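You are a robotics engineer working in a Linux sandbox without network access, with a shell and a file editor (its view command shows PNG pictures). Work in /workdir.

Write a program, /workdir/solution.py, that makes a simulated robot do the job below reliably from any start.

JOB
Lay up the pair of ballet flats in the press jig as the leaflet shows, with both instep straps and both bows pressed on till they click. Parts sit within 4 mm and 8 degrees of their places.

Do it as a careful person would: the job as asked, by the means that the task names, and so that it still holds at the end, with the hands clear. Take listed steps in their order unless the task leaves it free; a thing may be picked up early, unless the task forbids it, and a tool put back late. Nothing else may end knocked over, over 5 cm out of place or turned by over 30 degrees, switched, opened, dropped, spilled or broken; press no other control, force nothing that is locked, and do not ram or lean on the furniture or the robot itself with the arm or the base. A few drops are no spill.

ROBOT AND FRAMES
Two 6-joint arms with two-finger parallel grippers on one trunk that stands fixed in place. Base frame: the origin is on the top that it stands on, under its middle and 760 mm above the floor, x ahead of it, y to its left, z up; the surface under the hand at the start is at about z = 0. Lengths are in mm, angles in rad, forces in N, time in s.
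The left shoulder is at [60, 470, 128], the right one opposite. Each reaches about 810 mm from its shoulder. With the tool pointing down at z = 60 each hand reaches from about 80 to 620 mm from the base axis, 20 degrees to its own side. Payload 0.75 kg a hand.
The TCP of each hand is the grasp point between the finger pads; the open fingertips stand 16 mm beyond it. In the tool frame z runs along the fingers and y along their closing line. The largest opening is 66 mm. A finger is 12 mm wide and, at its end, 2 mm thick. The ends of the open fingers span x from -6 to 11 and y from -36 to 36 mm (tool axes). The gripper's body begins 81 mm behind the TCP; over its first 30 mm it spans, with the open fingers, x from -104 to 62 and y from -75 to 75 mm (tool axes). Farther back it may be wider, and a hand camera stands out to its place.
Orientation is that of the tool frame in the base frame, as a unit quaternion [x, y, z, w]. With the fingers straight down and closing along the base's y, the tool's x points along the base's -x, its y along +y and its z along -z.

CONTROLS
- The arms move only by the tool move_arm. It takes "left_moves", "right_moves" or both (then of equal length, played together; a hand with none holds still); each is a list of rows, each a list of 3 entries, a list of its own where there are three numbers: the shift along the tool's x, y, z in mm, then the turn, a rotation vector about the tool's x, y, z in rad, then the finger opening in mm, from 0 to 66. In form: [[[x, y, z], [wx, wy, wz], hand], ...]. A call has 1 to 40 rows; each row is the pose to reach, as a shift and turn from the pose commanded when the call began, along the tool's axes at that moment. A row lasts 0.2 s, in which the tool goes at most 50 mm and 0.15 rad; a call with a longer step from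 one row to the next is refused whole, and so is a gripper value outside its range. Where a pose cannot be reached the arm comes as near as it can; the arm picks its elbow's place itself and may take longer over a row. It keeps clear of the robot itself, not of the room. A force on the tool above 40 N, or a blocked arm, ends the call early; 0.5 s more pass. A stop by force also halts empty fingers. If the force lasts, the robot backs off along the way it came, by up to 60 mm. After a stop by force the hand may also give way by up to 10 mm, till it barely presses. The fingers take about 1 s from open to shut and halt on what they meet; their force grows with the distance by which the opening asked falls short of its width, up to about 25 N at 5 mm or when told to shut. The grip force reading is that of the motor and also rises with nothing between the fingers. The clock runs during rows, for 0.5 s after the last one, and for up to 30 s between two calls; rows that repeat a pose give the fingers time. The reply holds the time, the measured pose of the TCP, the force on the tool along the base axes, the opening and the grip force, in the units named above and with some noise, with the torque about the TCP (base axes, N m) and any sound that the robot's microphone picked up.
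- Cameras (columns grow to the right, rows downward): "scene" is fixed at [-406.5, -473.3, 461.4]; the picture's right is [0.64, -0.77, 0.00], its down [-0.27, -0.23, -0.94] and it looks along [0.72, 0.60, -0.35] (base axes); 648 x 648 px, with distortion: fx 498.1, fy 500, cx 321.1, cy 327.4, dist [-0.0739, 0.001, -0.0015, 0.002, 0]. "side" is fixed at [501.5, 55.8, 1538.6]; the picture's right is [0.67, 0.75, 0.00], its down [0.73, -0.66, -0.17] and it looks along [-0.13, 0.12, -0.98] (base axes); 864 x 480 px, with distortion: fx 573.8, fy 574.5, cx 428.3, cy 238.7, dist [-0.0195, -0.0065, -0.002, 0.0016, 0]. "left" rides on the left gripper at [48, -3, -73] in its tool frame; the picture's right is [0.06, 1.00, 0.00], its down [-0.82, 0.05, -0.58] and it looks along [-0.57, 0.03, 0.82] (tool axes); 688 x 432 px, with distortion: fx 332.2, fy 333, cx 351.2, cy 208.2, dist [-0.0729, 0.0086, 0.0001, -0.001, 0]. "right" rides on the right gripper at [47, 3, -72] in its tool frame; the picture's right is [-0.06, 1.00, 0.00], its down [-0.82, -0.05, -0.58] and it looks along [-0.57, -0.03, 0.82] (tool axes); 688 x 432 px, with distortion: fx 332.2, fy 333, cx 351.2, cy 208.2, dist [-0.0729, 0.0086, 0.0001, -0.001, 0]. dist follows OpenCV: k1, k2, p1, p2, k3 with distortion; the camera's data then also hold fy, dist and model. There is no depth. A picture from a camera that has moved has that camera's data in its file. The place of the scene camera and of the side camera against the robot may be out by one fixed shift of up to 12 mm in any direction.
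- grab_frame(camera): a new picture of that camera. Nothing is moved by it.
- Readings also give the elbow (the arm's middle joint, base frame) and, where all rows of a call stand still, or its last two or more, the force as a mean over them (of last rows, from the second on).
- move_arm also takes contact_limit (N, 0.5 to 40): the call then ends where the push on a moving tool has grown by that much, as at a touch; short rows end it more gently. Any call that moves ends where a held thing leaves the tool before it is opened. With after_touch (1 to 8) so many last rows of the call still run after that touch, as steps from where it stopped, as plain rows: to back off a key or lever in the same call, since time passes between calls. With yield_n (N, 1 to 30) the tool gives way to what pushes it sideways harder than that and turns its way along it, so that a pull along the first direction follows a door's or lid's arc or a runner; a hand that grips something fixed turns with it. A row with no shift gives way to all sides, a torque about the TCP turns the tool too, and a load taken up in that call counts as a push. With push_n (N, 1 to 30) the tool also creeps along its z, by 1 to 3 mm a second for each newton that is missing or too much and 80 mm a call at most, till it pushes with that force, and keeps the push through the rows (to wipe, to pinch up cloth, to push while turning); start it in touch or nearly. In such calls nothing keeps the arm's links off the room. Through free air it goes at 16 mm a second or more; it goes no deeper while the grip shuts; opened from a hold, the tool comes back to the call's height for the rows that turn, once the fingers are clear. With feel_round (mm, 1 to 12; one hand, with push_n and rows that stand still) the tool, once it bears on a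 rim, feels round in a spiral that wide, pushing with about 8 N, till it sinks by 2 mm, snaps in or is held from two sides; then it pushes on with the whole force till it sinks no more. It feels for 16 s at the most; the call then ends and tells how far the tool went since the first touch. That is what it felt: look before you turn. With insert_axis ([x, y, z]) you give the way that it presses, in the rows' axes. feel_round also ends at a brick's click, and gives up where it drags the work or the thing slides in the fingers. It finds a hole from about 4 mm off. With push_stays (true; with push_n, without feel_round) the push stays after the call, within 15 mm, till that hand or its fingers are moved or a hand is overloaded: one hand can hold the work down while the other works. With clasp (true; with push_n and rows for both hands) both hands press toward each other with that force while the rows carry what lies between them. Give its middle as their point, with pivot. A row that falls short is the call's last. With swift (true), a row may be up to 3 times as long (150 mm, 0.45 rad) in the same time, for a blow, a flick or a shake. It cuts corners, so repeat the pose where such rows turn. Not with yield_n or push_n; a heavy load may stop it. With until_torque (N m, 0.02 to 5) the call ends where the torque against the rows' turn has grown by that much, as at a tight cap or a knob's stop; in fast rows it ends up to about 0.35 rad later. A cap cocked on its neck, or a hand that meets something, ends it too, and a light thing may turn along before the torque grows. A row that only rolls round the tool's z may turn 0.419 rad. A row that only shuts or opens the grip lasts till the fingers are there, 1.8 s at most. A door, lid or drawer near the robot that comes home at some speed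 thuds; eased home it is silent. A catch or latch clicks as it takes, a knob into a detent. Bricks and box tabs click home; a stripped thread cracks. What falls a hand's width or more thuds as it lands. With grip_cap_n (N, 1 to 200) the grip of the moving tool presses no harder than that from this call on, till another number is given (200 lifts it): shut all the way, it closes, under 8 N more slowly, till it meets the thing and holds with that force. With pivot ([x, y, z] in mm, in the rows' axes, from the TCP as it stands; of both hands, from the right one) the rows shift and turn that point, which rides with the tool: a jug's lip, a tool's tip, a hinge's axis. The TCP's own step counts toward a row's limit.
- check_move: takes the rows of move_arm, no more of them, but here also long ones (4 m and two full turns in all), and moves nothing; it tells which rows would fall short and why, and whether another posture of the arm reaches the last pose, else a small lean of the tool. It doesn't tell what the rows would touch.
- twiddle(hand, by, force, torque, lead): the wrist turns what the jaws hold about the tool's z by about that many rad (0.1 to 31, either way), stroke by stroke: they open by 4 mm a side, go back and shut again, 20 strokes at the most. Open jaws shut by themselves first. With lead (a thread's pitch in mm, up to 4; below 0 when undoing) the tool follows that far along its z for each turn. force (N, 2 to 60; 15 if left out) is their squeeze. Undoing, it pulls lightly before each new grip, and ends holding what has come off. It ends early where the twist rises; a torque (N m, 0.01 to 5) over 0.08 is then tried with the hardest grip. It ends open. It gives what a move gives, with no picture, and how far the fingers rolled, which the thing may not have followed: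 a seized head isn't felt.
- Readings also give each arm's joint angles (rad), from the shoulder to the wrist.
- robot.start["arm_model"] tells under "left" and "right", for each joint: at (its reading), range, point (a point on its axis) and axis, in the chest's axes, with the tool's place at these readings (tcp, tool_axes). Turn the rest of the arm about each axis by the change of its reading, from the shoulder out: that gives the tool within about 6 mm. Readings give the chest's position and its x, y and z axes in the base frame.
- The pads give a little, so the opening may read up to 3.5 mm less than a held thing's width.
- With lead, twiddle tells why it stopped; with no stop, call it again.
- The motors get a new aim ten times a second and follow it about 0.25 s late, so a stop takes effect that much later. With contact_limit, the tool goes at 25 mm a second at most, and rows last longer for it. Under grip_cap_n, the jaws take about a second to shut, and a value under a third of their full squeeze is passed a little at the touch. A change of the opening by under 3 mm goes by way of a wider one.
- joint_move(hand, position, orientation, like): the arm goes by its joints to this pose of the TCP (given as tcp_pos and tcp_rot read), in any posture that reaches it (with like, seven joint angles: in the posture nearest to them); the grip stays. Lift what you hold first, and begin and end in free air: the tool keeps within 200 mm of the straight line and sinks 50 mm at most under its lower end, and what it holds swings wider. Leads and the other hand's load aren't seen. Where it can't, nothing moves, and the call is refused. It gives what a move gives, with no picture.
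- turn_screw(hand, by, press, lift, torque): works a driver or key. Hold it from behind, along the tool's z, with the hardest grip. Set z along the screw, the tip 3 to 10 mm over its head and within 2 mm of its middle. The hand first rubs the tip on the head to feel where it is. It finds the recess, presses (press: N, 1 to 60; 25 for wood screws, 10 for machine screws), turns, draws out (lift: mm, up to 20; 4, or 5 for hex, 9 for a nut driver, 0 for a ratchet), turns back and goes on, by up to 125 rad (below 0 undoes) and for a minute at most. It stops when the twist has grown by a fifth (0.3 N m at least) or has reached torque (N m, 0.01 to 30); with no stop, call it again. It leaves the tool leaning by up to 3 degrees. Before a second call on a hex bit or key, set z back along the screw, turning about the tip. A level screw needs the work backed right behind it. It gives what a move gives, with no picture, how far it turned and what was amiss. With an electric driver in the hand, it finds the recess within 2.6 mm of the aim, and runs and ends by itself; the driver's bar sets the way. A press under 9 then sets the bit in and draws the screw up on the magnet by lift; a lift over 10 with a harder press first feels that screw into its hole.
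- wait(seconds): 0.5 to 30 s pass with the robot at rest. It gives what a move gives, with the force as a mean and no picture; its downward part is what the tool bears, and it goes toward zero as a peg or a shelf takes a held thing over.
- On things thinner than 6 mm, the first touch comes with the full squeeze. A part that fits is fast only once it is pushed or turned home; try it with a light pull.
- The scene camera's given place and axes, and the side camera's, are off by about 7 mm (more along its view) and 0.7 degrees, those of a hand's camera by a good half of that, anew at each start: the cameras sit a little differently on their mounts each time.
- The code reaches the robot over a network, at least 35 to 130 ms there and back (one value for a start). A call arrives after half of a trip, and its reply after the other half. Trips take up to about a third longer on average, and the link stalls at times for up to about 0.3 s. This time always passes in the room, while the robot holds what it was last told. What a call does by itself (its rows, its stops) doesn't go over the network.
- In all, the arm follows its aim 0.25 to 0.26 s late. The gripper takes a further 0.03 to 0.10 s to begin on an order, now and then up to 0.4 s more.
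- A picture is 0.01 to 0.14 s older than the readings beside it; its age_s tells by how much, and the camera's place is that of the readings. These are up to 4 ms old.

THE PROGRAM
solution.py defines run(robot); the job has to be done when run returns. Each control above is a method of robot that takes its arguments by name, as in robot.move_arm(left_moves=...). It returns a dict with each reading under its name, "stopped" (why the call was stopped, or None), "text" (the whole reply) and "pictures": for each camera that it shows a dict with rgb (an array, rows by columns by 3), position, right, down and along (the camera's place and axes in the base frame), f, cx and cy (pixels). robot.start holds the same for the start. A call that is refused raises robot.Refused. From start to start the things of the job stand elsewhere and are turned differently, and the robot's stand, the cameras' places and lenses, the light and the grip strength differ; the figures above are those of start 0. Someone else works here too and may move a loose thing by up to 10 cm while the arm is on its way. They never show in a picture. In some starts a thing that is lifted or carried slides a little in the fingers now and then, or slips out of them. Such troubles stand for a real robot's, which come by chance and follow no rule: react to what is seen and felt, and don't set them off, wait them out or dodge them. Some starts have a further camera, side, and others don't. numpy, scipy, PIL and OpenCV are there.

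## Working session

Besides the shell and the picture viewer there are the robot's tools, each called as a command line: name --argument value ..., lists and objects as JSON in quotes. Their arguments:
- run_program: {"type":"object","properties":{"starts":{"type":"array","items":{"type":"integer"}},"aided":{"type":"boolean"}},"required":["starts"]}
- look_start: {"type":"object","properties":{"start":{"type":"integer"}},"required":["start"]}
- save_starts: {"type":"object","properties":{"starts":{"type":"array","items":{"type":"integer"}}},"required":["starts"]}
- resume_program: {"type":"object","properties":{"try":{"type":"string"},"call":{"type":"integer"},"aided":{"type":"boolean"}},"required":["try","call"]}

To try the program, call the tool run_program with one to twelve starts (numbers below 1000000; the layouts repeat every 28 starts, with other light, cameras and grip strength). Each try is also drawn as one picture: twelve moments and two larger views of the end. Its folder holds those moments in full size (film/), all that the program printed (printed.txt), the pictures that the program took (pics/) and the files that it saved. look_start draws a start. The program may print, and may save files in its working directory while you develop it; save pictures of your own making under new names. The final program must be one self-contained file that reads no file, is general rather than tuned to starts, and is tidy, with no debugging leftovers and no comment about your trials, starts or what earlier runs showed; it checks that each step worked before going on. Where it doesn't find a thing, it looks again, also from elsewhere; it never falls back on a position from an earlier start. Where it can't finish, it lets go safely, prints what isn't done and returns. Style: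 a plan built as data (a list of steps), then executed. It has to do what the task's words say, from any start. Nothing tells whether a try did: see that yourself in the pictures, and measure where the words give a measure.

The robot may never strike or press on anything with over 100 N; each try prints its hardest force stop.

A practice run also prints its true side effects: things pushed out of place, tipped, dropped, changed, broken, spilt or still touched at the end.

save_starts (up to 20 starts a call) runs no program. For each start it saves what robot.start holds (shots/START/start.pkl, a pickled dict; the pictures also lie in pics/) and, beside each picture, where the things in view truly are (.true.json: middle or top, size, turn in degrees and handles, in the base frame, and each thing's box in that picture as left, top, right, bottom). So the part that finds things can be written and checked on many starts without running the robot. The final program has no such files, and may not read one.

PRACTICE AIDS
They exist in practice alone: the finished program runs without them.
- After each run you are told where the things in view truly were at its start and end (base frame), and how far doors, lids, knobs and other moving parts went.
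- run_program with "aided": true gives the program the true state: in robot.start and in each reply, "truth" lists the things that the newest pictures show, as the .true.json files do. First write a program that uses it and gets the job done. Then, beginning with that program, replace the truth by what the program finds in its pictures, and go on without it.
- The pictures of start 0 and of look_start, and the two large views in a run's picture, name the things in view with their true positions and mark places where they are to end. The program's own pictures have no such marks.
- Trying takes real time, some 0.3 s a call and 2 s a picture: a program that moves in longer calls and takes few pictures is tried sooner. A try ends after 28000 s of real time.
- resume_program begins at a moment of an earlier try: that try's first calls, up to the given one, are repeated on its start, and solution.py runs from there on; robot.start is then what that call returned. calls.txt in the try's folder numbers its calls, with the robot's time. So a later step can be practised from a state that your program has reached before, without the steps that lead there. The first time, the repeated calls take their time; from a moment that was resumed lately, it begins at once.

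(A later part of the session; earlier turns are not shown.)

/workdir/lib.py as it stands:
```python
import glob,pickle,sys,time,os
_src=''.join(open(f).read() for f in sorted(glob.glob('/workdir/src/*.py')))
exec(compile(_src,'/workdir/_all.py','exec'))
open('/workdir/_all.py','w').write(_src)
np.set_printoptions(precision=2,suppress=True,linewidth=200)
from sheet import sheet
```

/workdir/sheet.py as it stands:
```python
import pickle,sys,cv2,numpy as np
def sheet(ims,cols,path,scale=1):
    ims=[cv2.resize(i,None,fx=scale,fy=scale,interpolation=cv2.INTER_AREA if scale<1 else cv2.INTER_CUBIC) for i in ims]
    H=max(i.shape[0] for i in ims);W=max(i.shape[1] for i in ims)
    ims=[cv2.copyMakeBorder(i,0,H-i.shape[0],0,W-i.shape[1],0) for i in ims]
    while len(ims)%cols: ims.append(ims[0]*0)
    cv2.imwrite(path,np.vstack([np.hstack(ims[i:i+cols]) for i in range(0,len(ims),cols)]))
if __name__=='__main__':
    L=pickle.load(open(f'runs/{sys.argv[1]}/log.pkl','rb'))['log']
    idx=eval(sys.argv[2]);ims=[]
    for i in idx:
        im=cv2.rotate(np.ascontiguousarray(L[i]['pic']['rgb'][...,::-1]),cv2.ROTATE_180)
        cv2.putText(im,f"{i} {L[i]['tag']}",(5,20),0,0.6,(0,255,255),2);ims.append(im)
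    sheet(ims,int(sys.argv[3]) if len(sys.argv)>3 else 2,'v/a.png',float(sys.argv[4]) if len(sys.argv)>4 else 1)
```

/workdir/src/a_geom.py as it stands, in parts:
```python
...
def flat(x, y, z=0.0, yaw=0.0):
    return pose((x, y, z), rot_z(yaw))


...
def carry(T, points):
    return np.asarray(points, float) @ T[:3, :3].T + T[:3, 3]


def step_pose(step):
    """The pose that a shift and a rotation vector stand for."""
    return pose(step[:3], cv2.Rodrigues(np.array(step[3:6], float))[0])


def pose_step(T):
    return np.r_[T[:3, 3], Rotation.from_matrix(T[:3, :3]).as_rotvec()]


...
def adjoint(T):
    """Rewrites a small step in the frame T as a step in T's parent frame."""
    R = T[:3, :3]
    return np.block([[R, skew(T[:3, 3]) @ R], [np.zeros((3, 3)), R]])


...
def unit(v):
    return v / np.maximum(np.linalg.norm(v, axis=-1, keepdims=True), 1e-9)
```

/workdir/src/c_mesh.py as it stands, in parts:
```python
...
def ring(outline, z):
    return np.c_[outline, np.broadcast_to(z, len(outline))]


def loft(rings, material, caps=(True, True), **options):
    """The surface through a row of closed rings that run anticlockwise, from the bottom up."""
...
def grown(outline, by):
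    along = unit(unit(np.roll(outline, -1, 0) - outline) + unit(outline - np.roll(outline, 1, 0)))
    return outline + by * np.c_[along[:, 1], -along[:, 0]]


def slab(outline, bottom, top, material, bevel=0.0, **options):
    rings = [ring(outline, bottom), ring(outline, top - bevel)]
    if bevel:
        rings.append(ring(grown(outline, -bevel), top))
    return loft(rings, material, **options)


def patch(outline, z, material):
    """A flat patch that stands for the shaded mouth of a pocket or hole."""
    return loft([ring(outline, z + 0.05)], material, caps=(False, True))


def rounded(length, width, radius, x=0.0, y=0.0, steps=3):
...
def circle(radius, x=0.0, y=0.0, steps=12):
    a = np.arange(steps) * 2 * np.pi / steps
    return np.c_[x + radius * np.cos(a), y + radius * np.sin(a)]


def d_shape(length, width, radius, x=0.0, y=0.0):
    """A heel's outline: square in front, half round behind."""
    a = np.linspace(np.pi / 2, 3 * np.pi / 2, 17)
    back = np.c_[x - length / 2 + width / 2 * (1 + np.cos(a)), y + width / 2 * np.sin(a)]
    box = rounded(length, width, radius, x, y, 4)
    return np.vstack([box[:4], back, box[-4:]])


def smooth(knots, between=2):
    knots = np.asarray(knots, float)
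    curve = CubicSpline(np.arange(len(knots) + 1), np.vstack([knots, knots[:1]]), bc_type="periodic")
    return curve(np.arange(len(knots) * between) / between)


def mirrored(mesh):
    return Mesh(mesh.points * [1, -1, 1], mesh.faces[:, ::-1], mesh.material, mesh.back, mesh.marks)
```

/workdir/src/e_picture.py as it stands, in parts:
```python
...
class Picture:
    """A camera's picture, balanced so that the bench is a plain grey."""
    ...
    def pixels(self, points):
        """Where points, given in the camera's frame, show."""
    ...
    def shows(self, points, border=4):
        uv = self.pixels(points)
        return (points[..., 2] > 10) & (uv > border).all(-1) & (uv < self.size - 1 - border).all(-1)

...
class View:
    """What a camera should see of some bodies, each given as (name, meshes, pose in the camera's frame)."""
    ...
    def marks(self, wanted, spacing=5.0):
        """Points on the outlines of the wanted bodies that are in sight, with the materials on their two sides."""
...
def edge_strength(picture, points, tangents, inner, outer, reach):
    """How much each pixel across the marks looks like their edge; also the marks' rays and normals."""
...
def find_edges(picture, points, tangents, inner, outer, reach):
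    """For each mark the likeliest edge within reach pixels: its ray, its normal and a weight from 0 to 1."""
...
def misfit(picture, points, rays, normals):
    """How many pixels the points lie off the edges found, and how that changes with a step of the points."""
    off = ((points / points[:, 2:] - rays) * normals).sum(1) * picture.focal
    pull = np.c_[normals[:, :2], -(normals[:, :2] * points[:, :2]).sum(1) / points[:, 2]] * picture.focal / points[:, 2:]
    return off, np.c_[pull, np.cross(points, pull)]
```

View /workdir/v/a.png

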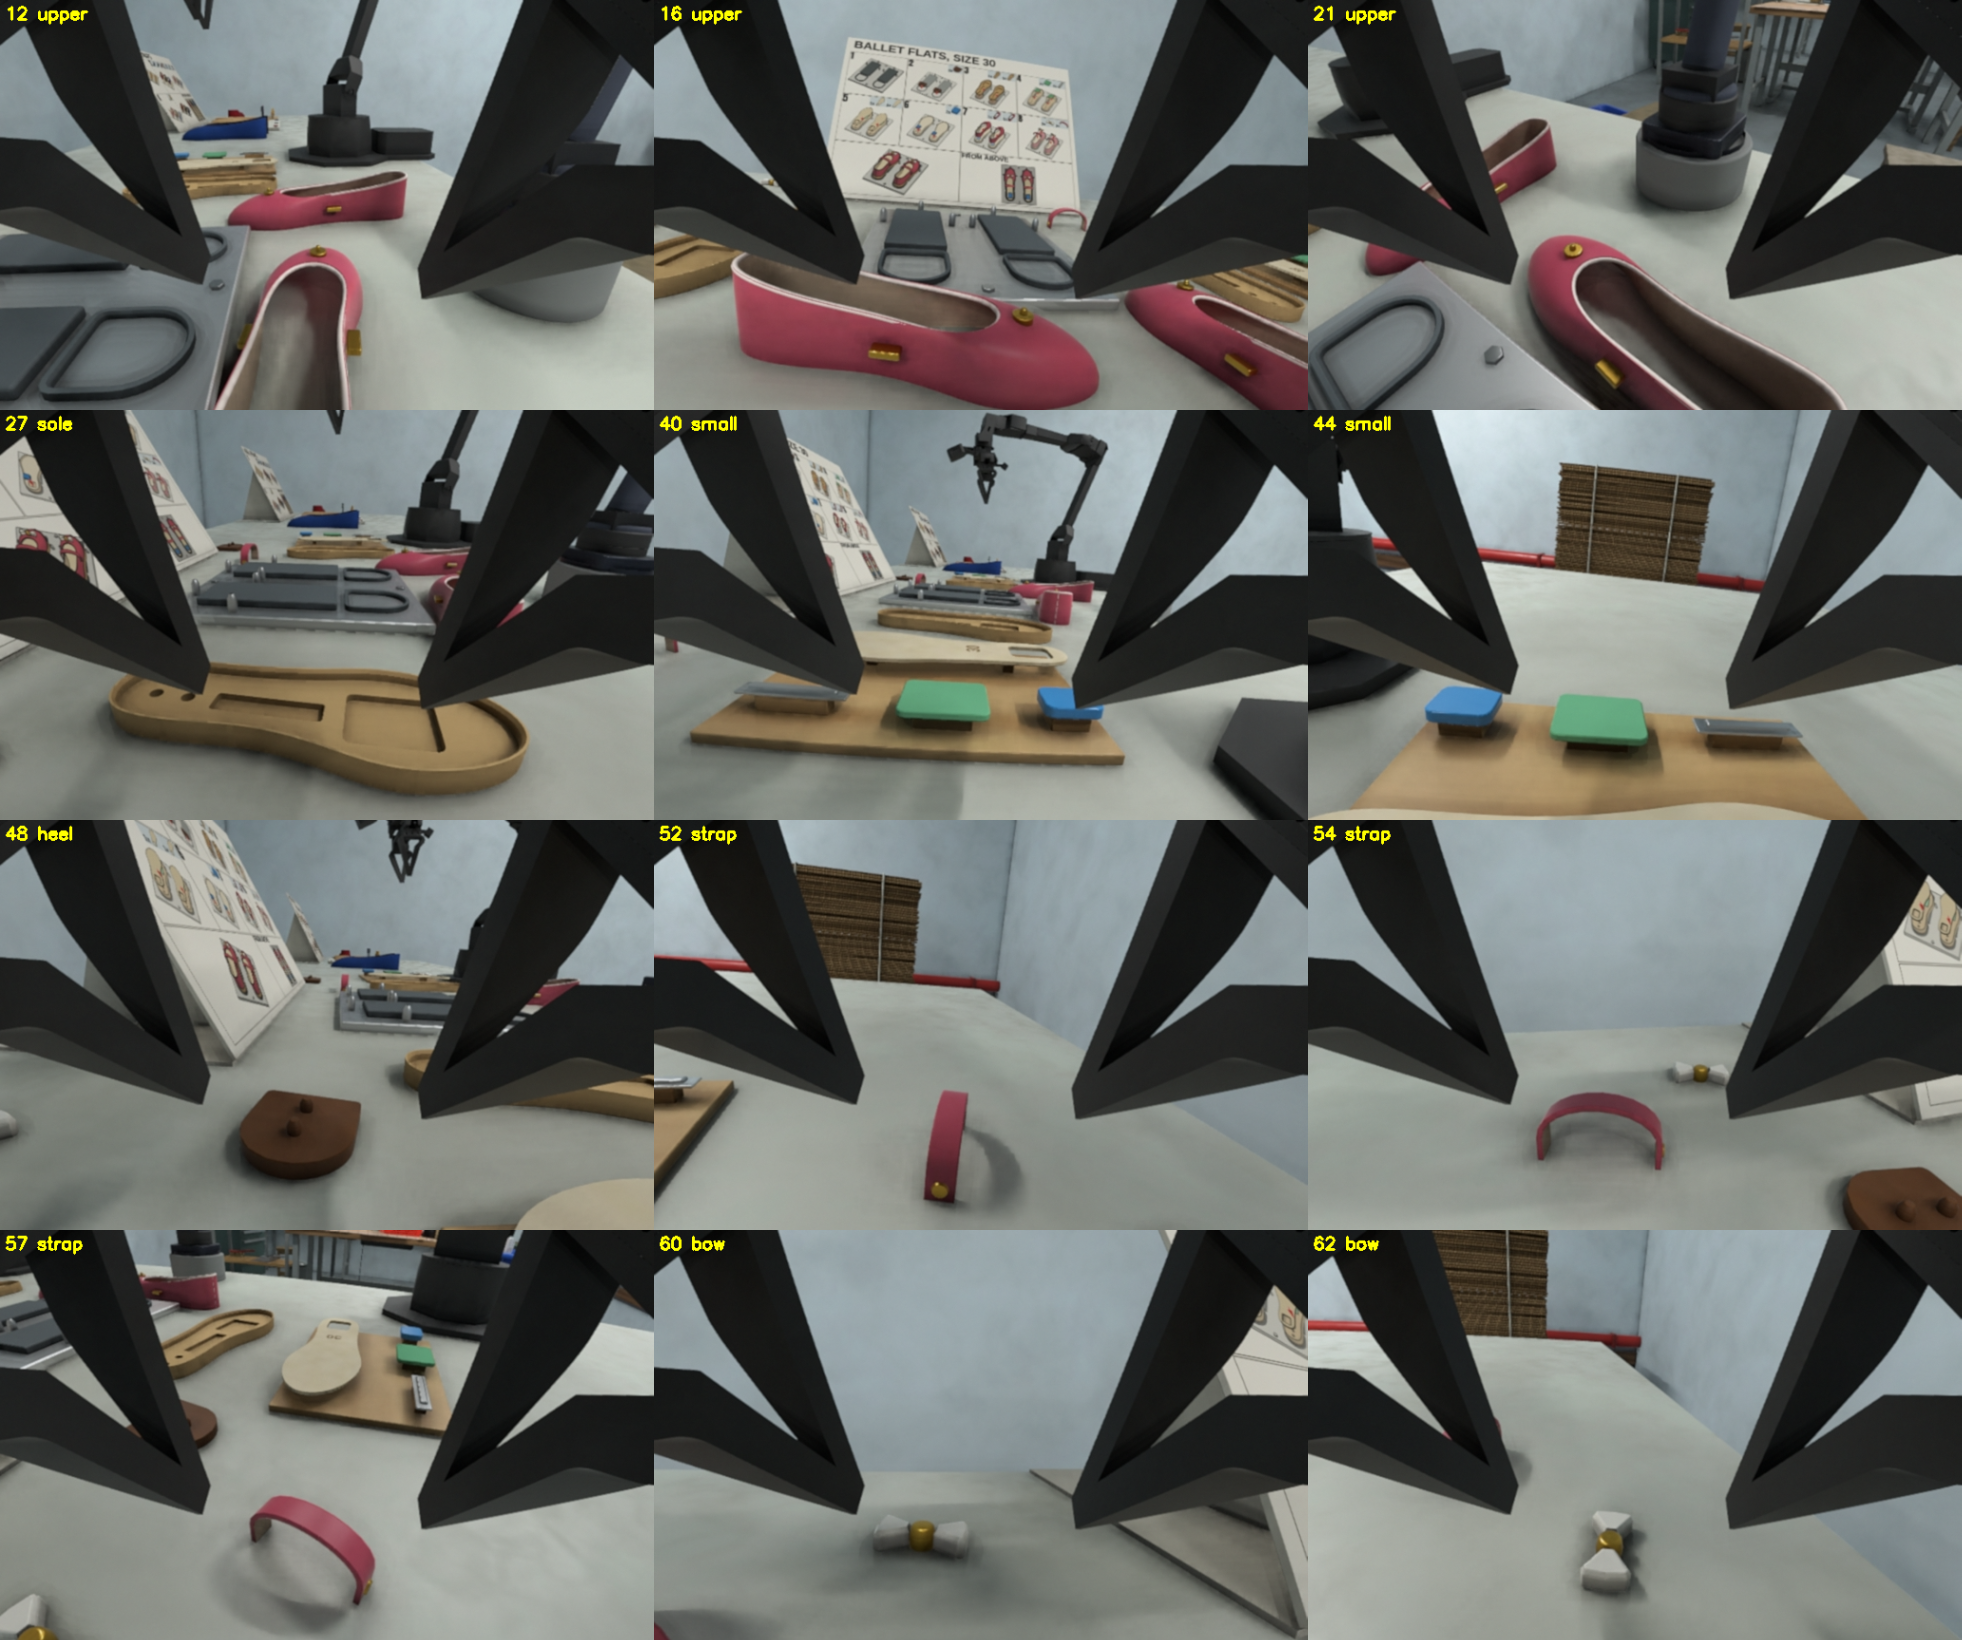

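```bash
cd /workdir; cat > pm.py <<'EOF'
from lib import *
P0=dict(
 plate=np.array([222.,190,8,0]), # L W H x
 pad=np.array([125.,55,16,22,52.]), # L W top x y
 rim=np.array([52.,48,3,-74,52,3,12.]), # L W r x y thick top
 heel=np.array([50.,46,2,8]),
 peg=np.array([-7.,10,3]),
 lastoff=np.zeros(22),
 sole=np.array([3.5,14,1.2,9.5]), # grow, height, inner grow, floor
 holes=np.array([-76.5,-59.5,3.4]),
 slot=np.array([56.,14,-19,0]),
 bed=np.array([44.,36,3,39,0]),
 insole=np.array([3.,31,25,4,-66]),
 shank=np.array([54.,12,2.5]),
 cushion=np.array([42.,34,4,4,0.8]),
 gel=np.array([29.,23,5,6,1.2]),
 tray=np.array([180.,120,5,0,0]),
 strap=np.array([12.,26.5,14,30,2,2.4]), # width, half span, straight, top, thick, exponent
 stud=np.array([3.3,5.5]),
 wing=np.array([4.,3,17,8.5,19,6.5,0,10,1.5,2]),
 knot=np.array([5.,4.2,10]),
 top=np.zeros((22,2)), mid=np.zeros((22,2)),
 ledge=np.array([-19.,14,27,-27,19.5,23.5]),
 button=np.array([48.,-2.,26,5.5]),
 piping=np.array([1.2]),
 upscale=np.array([0.]),
)
LAST=np.array([[95,-7.5],[92.5,2],[84,13],[70,22],[55,27],[38,29.5],[20,28],[-5,24.5],[-40,23],[-70,22.7],[-86.5,17.5],[-95,0],
               [-86.5,-17.5],[-70,-22.5],[-40,-21.5],[-15,-21.3],[5,-24.5],[25,-30],[46,-33.5],[64,-32],[80,-26],[91.5,-16.5]],float)
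TOP=np.array([[35,-1,28],[34.5,3,28],[32,8.5,28],[27,13.5,28],[20,17,28.5],[10,19.5,29],[-4,20.5,30],[-20,20.5,32],[-45,20.5,36],[-71,20,41],[-86,15,43.3],[-94,0,44],
              [-86,-15,43.3],[-71,-20,41],[-45,-19.5,36],[-25,-19,32.5],[-8,-19.5,30],[6,-20,29],[18,-19,28.5],[27,-15.5,28],[32,-10.5,28],[34.5,-5,28]],float)
def normals(k):
    return grown(k,1)-k
def last(P): return LAST+normals(LAST)*P['lastoff'][:,None]
def upper_knots(P):
    b=ring(grown(last(P),P['upscale'][0]),0)
    t=TOP+np.c_[normals(TOP[:,:2])*P['top'][:,:1],P['top'][:,1]]
    m=np.c_[b[:,:2],t[:,2]*0.65]; m[:,:2]+=normals(LAST)*P['mid'][:,:1]; m[:,2]+=P['mid'][:,1]
    return b,m,t
def build(kind,P):
    if kind[0]=='-': return [mirrored(m) for m in build(kind[1:],P)]
    if kind=='jig':
        L,W,H,x=P['plate']; out=[slab(rounded(L,W,1,x,0,2),0,H,'plate',0.8)]
        for s in (1,-1):
            l,w,t,x,y=P['pad']; out.append(slab(rounded(l,w,1.5,x,s*y,2),H,t,'rubber',0.8))
            l,w,r,x,y,th,t=P['rim']; o=d_shape(l,w,r,x,s*y); g=grown(o,th)
            out.append(loft([ring(o,H),ring(g,H),ring(g,t),ring(o,t),ring(o,H)][1:],'rubber',caps=(False,False)))
        return out
    if kind=='heel':
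        l,w,r,h=P['heel']; return [slab(d_shape(l,w,r),0,h,'heel',0.4)]
    if kind=='sole':
        o=smooth(last(P)); g,h,gi,fl=P['sole']
        out=[loft([ring(grown(o,g),0),ring(grown(o,g),h),ring(grown(o,gi),h),ring(grown(o,gi),fl)],'sole')]
        a,b,r=P['holes']; out+=[patch(circle(r,x),fl,'pocket') for x in (a,b)]
        l,w,x,y=P['slot']; out.append(patch(rounded(l,w,1,x,y,2),fl,'pocket'))
        l,w,r,x,y=P['bed']; out.append(patch(rounded(l,w,r,x,y),fl,'pocket'))
        return out
    if kind=='insole':
        h,l,w,r,x=P['insole']; return [slab(smooth(last(P)),0,h,'insole'),patch(rounded(l,w,r,x),h,'window')]
    if kind=='shank':
        l,w,h=P['shank']; return [slab(rounded(l,w,0.5,steps=2),0,h,'steel')]
    if kind in('cushion','gel'):
        l,w,r,h,b=P[kind]; return [slab(rounded(l,w,r,steps=4),0,h,kind,b)]
    if kind=='tray':
        l,w,h,x,y=P['tray']; return [slab(rounded(l,w,0.5,x,y,2),0,h,'wood')]
    if kind=='strap':
        w,hs,st,top,th,e=P['strap']; a=np.linspace(0,np.pi,15)
        arch=np.c_[hs*np.sign(np.cos(a))*np.abs(np.cos(a))**(2/e),st+(top-st)*np.abs(np.sin(a))**(2/e)]
        arch=np.vstack([[hs,0],arch,[-hs,0]]); t=unit(np.gradient(arch,axis=0)); inner=arch+th*np.c_[-t[:,1],t[:,0]]
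        rings=[np.array([[w/2,*i],[w/2,*o],[-w/2,*o],[-w/2,*i]]) for o,i in zip(arch,inner)]
        r,z=P['stud']; c=circle(1)
        return [loft(rings,'pink'),loft([np.c_[c[:,1]*k,np.full(12,y),z+c[:,0]*k] for k,y in((r,hs),(r*0.7,hs+1.3))],'gold')]
    if kind=='bow':
        y0,x0,y1,x1,y2,x2,zb,zt,dz,dz0=P['wing']; out=[]
        rings=[]
        for y,x,d in((y0,x0,dz0),(y1,x1,0),(y2,x2,dz)):
            b=min(1.5,x/2); rings.append(np.array([[a,y,z] for a,z in((x,zt-d-b),(x,zb+d+b),(x-b,zb+d),(b-x,zb+d),(-x,zb+d+b),(-x,zt-d-b),(b-x,zt-d),(x-b,zt-d))]))
        w=loft(rings,'ribbon'); rx,ry,h=P['knot']
        k=loft([ring(circle(1)*[rx*s,ry*s],z*h) for s,z in((0.7,0),(1,0.2),(1,0.8),(0.7,1))],'gold')
        return [w,mirrored(w),k]
    if kind=='upper':
        b,m,t=[smooth(k) for k in upper_knots(P)]
        rings=[(1-s)**2*b+2*s*(1-s)*m+s*s*t for s in np.linspace(0,1,6)]
        out=[loft(rings,'pink',caps=(False,False),back='lining')]
        r=P['piping'][0]
        out.append(loft([ring(grown(t[:,:2],r*np.cos(a)),t[:,2]+r*np.sin(a)) for a in np.arange(7)*np.pi/3-np.pi/2],'piping',caps=(False,False)))
        x,l,ya,yb,z0,z1=P['ledge']
        out+=[slab(rounded(l,7,0.5,x,y,2),z0,z1,'gold') for y in(ya-3.5,yb+3.5)]
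        x,y,z,r=P['button']; out.append(slab(circle(r,x,y),z-3,z,'gold'))
        return out
EOF
cat > fitdev.py <<'EOF'
from pm import *
import copy
def load(run):
    L=pickle.load(open(f'runs/{run}/log.pkl','rb'))['log']
    masks={}
    for h in('left','right'):
        ims=[e['pic']['rgb'].max(2) for e in L if e['cam']==h]
        if ims: masks[h]=cv2.dilate((np.percentile(np.array(ims),80,axis=0)<85).astype(np.uint8),np.ones((13,13)))
    bc={h:np.median([Picture(e['pic']).bench_colour for e in L if e['cam']==h],0) for h in masks}
    for e in L: e['P']=Picture(e['pic'],bc[e['cam']]); e['mask']=masks[e['cam']]; e['T']=e['P'].given_pose.copy()
    return L
def scene(truth):
    S={}
    for t in truth:
        n=t['name'];k={'low heel':'heel','steel shank':'shank','forefoot cushion':'cushion','gel heel pad':'gel','instep strap':'strap','white bow':'bow'}.get(n)
        if k is None: k=('-' if n.startswith('right') else '')+n.split()[-1]
        T=flat(t['centre'][0],t['centre'][1],t['foot_top_z'][0],np.radians(t['yaw']+90))
        if k.lstrip('-') in('sole','insole','upper'): T=T@flat(0,-2 if k[0]=='-' else 2)
        S[k+str(len(S))]=[k,T]
    return S
def draw(e,S,P,marks=None,scale=2,crop=None):
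    pic=e['P'];im=cv2.resize(np.ascontiguousarray(e['pic']['rgb'][...,::-1]),None,fx=scale,fy=scale,interpolation=cv2.INTER_CUBIC)
    Ti=inv(e['T']);m=View(pic,[(n,build(k,P),Ti@T) for n,(k,T) in S.items()]).marks(set(S),3)
    uv=(pic.pixels(m['point'])+0.5)*scale-0.5
    for u in uv: cv2.circle(im,(int(u[0]*8),int(u[1]*8)),6,(0,255,0),-1,cv2.LINE_AA,3)
    if crop is not None:
        c=pic.pixels(carry(Ti,S[crop[0]][1][:3,3]+[0,0,8]))*scale; im=cv2.getRectSubPix(im,crop[1],(float(c[0]),float(c[1])))
    return cv2.rotate(im,cv2.ROTATE_180)
def unmasked(e,m):
    uv=e['P'].pixels(m['point']).round().astype(int);k=(e['mask'][uv[:,1],uv[:,0]]==0)&(m['point'][:,2]<420)
    return {a:b[k] for a,b in m.items()}
def coarse(e,S,meshes,R=45):
    pic=e['P'];Ti=inv(e['T']);m=unmasked(e,View(pic,[(n,meshes[k],Ti@T) for n,(k,T) in S.items()]).marks(set(S)))
    if len(m['point'])<10: return
    st,off,rays,nr=edge_strength(pic,m['point'],m['tangent'],m['inner'],m['outer'],R)
    from scipy.ndimage import maximum_filter1d,gaussian_filter1d
    st=gaussian_filter1d(maximum_filter1d(st,5,axis=1),1.5,axis=1)
    _,J=misfit(pic,m['point'],rays,nr)
    rng=np.random.default_rng(0);best=np.zeros(6);sig=np.array([4,4,4,.03,.03,.03])
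    for it in range(6):
        c=best+rng.normal(size=(1500,6))*sig*0.6**it;c[0]=best
        k=np.clip(np.round(c@J.T).astype(int)+R,0,2*R);sc=st[np.arange(len(J)),k].sum(1)-((c/sig)**2).sum(1)*0.1
        best=c[sc.argmax()]
    e['T']=inv(step_pose(best)@Ti)
def adjust(L,S,P,free,reach,freeobj=(),prior=None,csig=(15,0.06),damp=None,verbose=True):
    meshes={k:build(k,P) for k,_ in S.values()}
    keys=[(k,i) for k in free for i in range(P[k].size) if not (isinstance(free,dict) and free[k] is not None and i not in free[k])]
    dV={}
    for j,(k,i) in enumerate(keys):
        Q=copy.deepcopy(P);Q[k].flat[i]+=0.05
        for kind in meshes:
            if kind[0]=='-' and kind[1:] in meshes: continue
            if not DEP[kind.lstrip('-')]&{k}: continue
            for mi,(a,b) in enumerate(zip(meshes[kind],build(kind,Q))):
                d=(b.points-a.points)/0.05
                if np.abs(d).max()>1e-6:
                    dV.setdefault(id(a),[]).append((j,d))
                    if '-'+kind in meshes: dV.setdefault(id(meshes['-'+kind][mi]),[]).append((j,d*[1,-1,1]))
    names=list(S);n0=len(keys);n1=n0+3*len(names);N=n1+6*len(L);H=np.zeros((N,N));g=np.zeros(N);stats={}
    for ii,e in enumerate(L):
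        pic=e['P'];Ti=inv(e['T']);v=View(pic,[(n,meshes[k],Ti@T) for n,(k,T) in S.items()]);m=unmasked(e,v.marks(set(S),4))
        sl=slice(n1+6*ii,n1+6*ii+6)
        W=np.diag(1/np.repeat(csig,3)**2.);r0=pose_step(Ti@e.get('T0',pic.given_pose));H[sl,sl]+=W;g[sl]+=W@r0
        if len(m['point'])==0: continue
        rays,nr,w=find_edges(pic,m['point'],m['tangent'],m['inner'],m['outer'],reach)
        off,Jc=misfit(pic,m['point'],rays,nr);w=w/(1+(off/max(0.7,reach/4))**2)
        J=np.zeros((len(off),n1+6));J[:,n1:]=Jc
        for p in np.unique(m['source'][:,0]).astype(int):
            k=m['source'][:,0]==p;name,mesh,_=v.pieces[p];Tco=Ti@S[name][1]
            o=names.index(name);J[k,n0+3*o:n0+3*o+3]=(Jc[k]@adjoint(Tco))[:,[0,1,5]]
            ed=mesh.edges[m['source'][k,1].astype(int)];sh=m['source'][k,2:3];pull=Jc[k,:3]@Tco[:3,:3]
            for j,d in dV.get(id(mesh),[]): J[k,j]=((d[ed[:,0]]*(1-sh)+d[ed[:,1]]*sh)*pull).sum(1)
            stats.setdefault((S[name][0].lstrip('-'),mesh.material),[]).append(np.c_[off[k],w[k]])
        idx=np.r_[np.arange(n1),np.arange(sl.start,sl.stop)]
        H[np.ix_(idx,idx)]+=J.T@(J*w[:,None]);g[idx]+=J.T@(w*off)
        e['n']=w.sum();e['info']=Jc.T@(Jc*w[:,None])
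    for j,(k,i) in enumerate(keys):
        H[j,j]+=0.1+0.5;g[j]+=0.1*(P[k].flat[i]-P0[k].flat[i])
    for k,lam in (('top',3.),('mid',1.),('lastoff',1.)):
        if k in free:
            base=[j for j,(kk,_) in enumerate(keys) if kk==k];c=P[k].size//22
            Dm=np.kron(np.roll(np.eye(22),1,0)+np.roll(np.eye(22),-1,0)-2*np.eye(22),np.eye(c));A=lam*Dm.T@Dm
            H[np.ix_(base,base)]+=A;g[base]+=A@P[k].ravel()
    for o,n in enumerate(names):
        sl=slice(n0+3*o,n0+3*o+3);s=np.array([20,20,.2]) if n in freeobj else np.array([.1,.1,.002])
        W=np.diag(1/s**2);H[sl,sl]+=W;g[sl]+=W@pose_step(inv(prior[n][1])@S[n][1])[[0,1,5]]
    x=-np.linalg.solve(H,g)
    for j,(k,i) in enumerate(keys): P[k].flat[i]+=x[j]
    for o,n in enumerate(names): a=x[n0+3*o:n0+3*o+3];S[n][1]=S[n][1]@flat(a[0],a[1],0,a[2])
    for ii,e in enumerate(L): e['T']=inv(step_pose(x[n1+6*ii:n1+6*ii+6])@inv(e['T']))
    if verbose:
        print(reach,' '.join(f"{k[0]}/{k[1]}:{np.median(np.abs(a[a[:,1]>0,0])) if (a[:,1]>0).any() else 9:.2f}({a[:,1].mean():.2f})" for k,a in ((k,np.vstack(a)) for k,a in stats.items())))
DEP=dict(jig={'plate','pad','rim'},heel={'heel'},sole={'lastoff','sole','holes','slot','bed'},insole={'lastoff','insole'},shank={'shank'},cushion={'cushion'},gel={'gel'},tray={'tray'},strap={'strap','stud'},bow={'wing','knot'},upper={'lastoff','top','mid','ledge','button','piping','upscale'})
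EOF
cat > f1.py <<'EOF'
from fitdev import *
L=load('006_start27');S=scene(L[0]['truth']);P=copy.deepcopy(P0)
S['jig']=['jig',flat(310,0)]
print(list(S))
meshes={k:build(k,P) for k,_ in S.values()}
t=time.time()
for e in L: coarse(e,S,meshes); coarse(e,S,meshes,25)
print(time.time()-t)
pickle.dump((S,P,[e['T'] for e in L]),open('fit1.pkl','wb'))
sheet([draw(L[i],S,P,scale=1) for i in (0,5,11,15,25,33,38,46,52,59,66,76)],3,'v/a.png',0.95)
EOF
python3 f1.py
```

```text
['heel0', 'sole1', 'shank2', 'cushion3', 'insole4', 'gel5', 'upper6', 'heel7', '-sole8', 'shank9', 'cushion10', '-insole11', 'gel12', '-upper13', 'strap14', 'bow15', 'jig']
34.34377980232239
```

View /workdir/v/a.png

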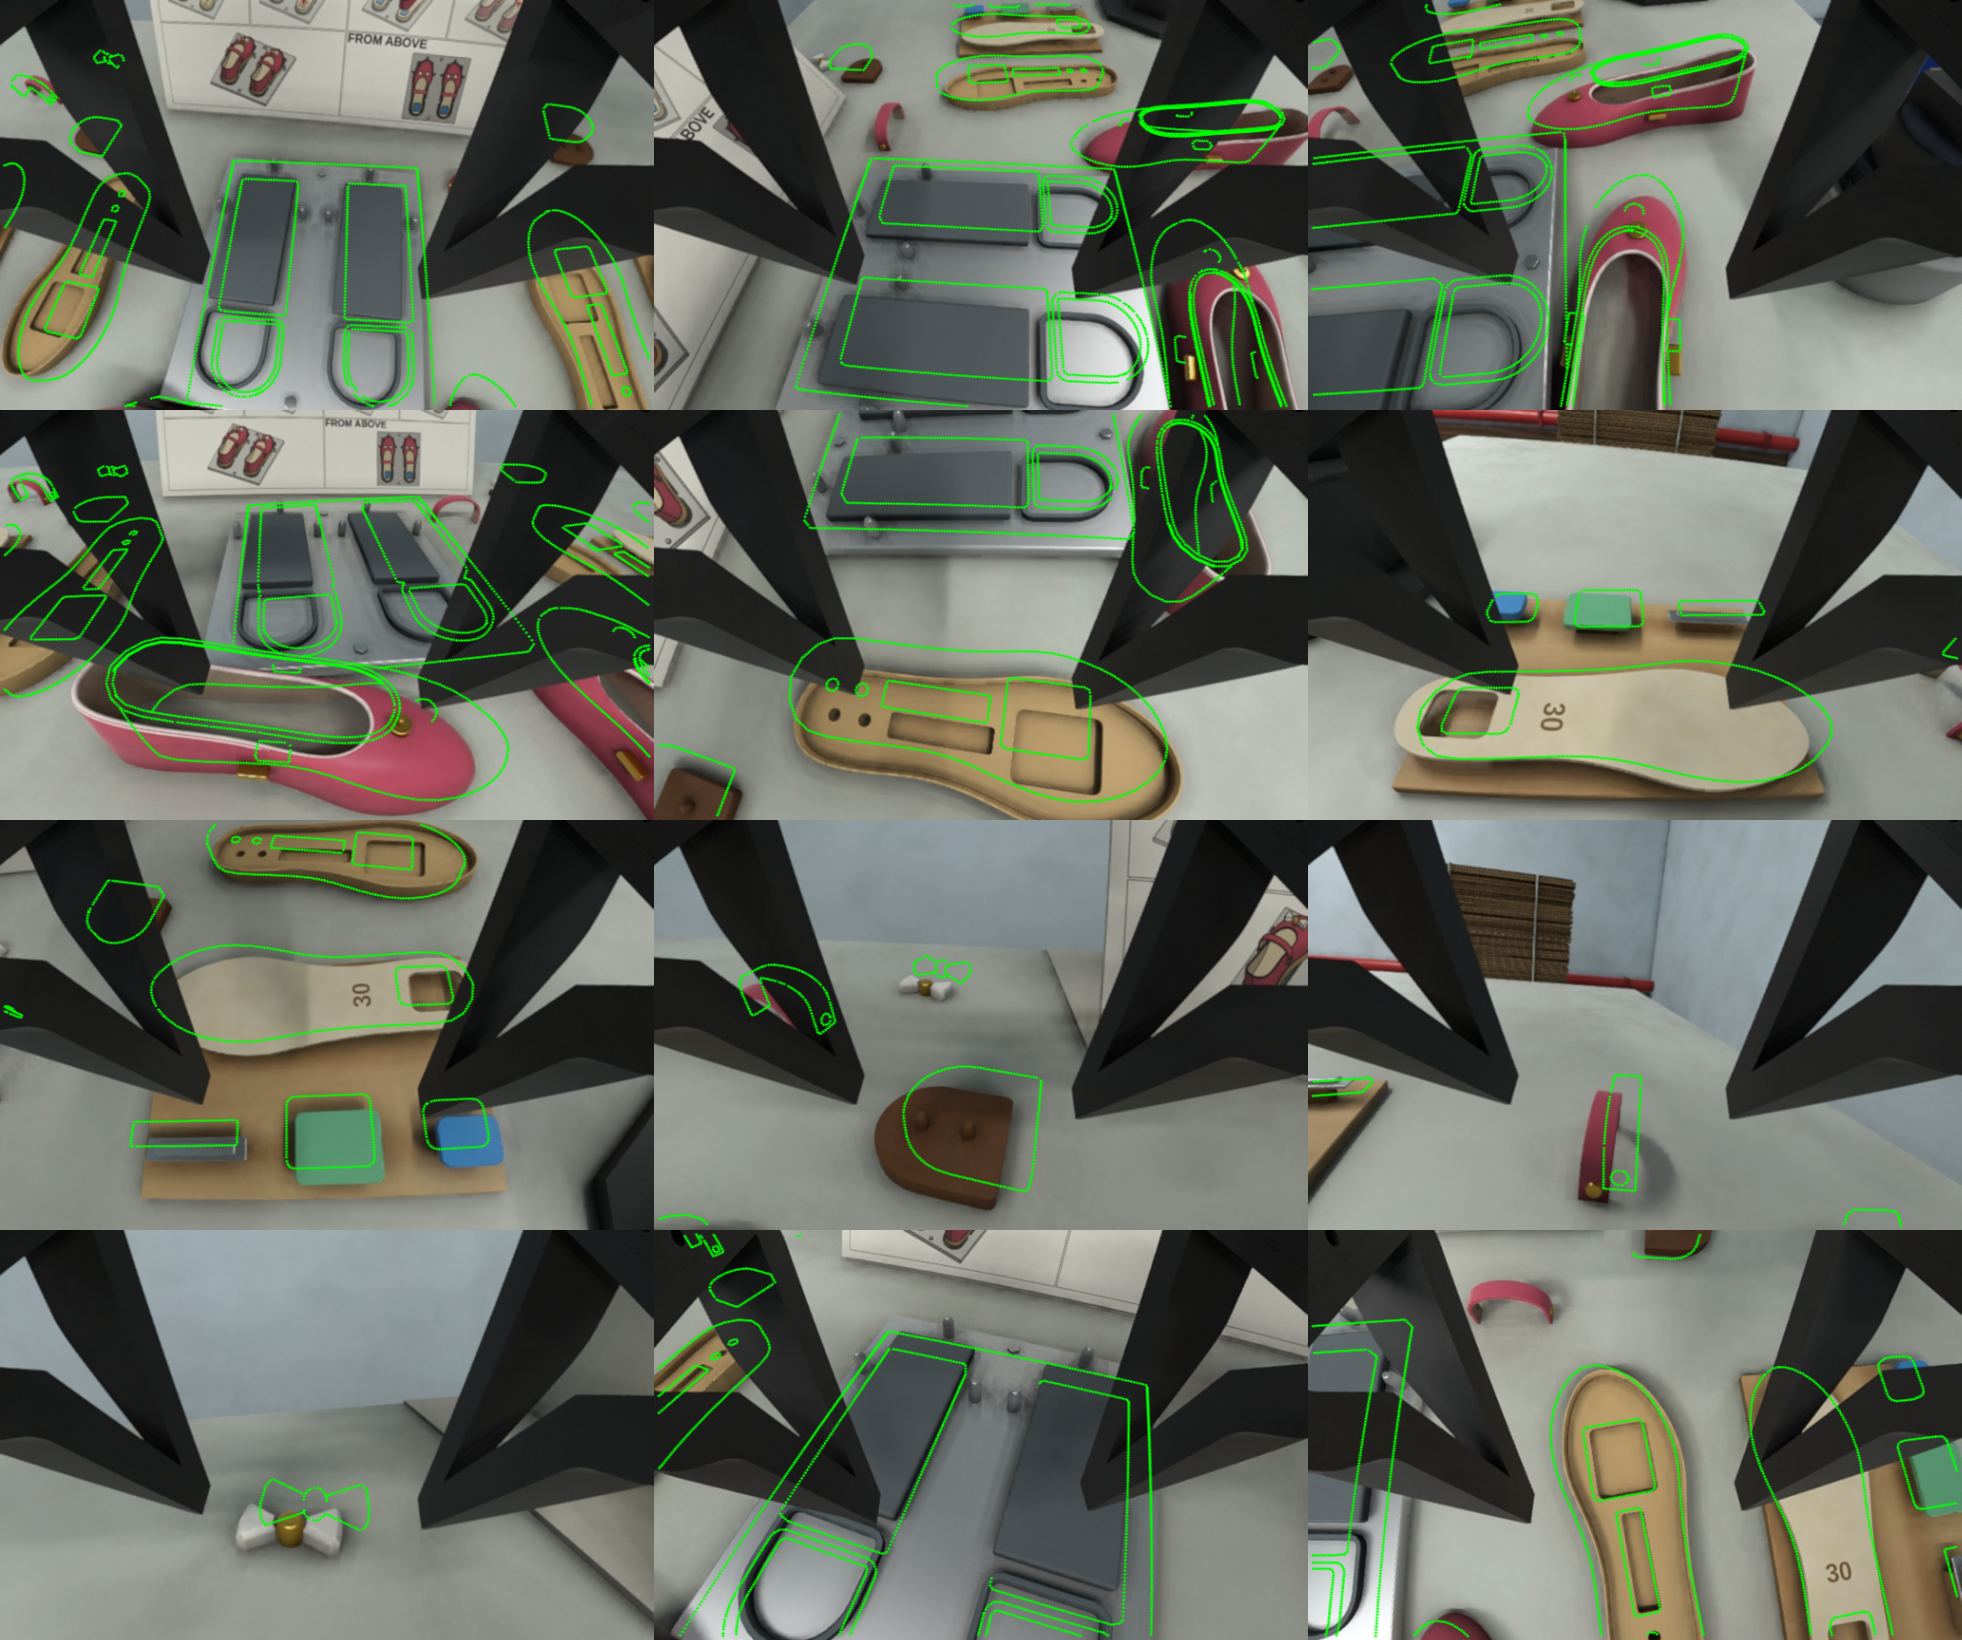

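```bash
cd /workdir; sed -i 's/return (points\[..., 2\] > 10) & (uv > border)/return (points[..., 2] > 0) \& (uv > border)/' src/e_picture.py; cat > f1.py <<'EOF'
from fitdev import *
L=load('006_start27');S=scene(L[0]['truth']);P=copy.deepcopy(P0)
S['jig']=['jig',flat(310,0)]
S['tray0']=['tray',S['insole4'][1]@flat(0,33,-15)]
S['tray1']=['tray',S['-insole11'][1]@flat(0,-33,-15)]
meshes={k:build(k,P) for k,_ in S.values()}
t=time.time()
for e in L: coarse(e,S,meshes); coarse(e,S,meshes,25)
print(time.time()-t)
prior=copy.deepcopy(S)
for reach in (12,8,8): adjust(L,S,P,['plate','pad','rim','tray'],reach,['jig','tray0','tray1'],prior)
print(time.time()-t)
pickle.dump((S,P,[e['T'] for e in L],prior),open('fit1.pkl','wb'))
sheet([draw(L[i],S,P,scale=1) for i in (0,5,11,15,25,33,38,46,52,59,66,76)],3,'v/a.png',0.95)
EOF
python3 f1.py
```

```text
31.24551248550415
12 sole/sole:1.60(0.64) sole/pocket:1.59(0.67) upper/pink:1.94(0.53) upper/piping:1.39(0.66) upper/gold:4.15(0.17) heel/heel:0.89(0.73) insole/insole:0.96(0.80) strap/pink:1.05(0.68) jig/plate:3.95(0.44) jig/rubber:1.77(0.59) tray/wood:4.05(0.32) strap/gold:2.24(0.34) shank/steel:1.59(0.59) insole/window:1.17(0.75) cushion/cushion:1.22(0.59) bow/ribbon:1.72(0.63) bow/gold:2.17(0.49) gel/gel:1.94(0.42)
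8 heel/heel:0.72(0.70) sole/sole:1.35(0.58) sole/pocket:1.69(0.55) upper/pink:1.68(0.46) upper/piping:1.30(0.58) strap/pink:0.85(0.66) jig/plate:2.24(0.43) jig/rubber:1.29(0.55) tray/wood:1.63(0.41) strap/gold:1.42(0.36) shank/steel:1.18(0.60) insole/insole:0.83(0.76) insole/window:0.96(0.73) upper/gold:3.14(0.14) cushion/cushion:0.73(0.63) bow/ribbon:1.18(0.60) bow/gold:1.93(0.41) gel/gel:0.90(0.47)
8 heel/heel:0.69(0.71) sole/sole:1.31(0.59) sole/pocket:1.77(0.54) upper/pink:1.63(0.47) upper/piping:1.30(0.58) strap/pink:0.79(0.68) jig/plate:2.11(0.46) jig/rubber:1.22(0.56) tray/wood:0.75(0.53) strap/gold:1.25(0.37) shank/steel:1.11(0.63) insole/insole:0.80(0.77) insole/window:0.92(0.74) upper/gold:3.13(0.14) cushion/cushion:0.50(0.68) bow/ribbon:1.07(0.62) bow/gold:1.85(0.43) gel/gel:0.77(0.53)
59.08204126358032
```

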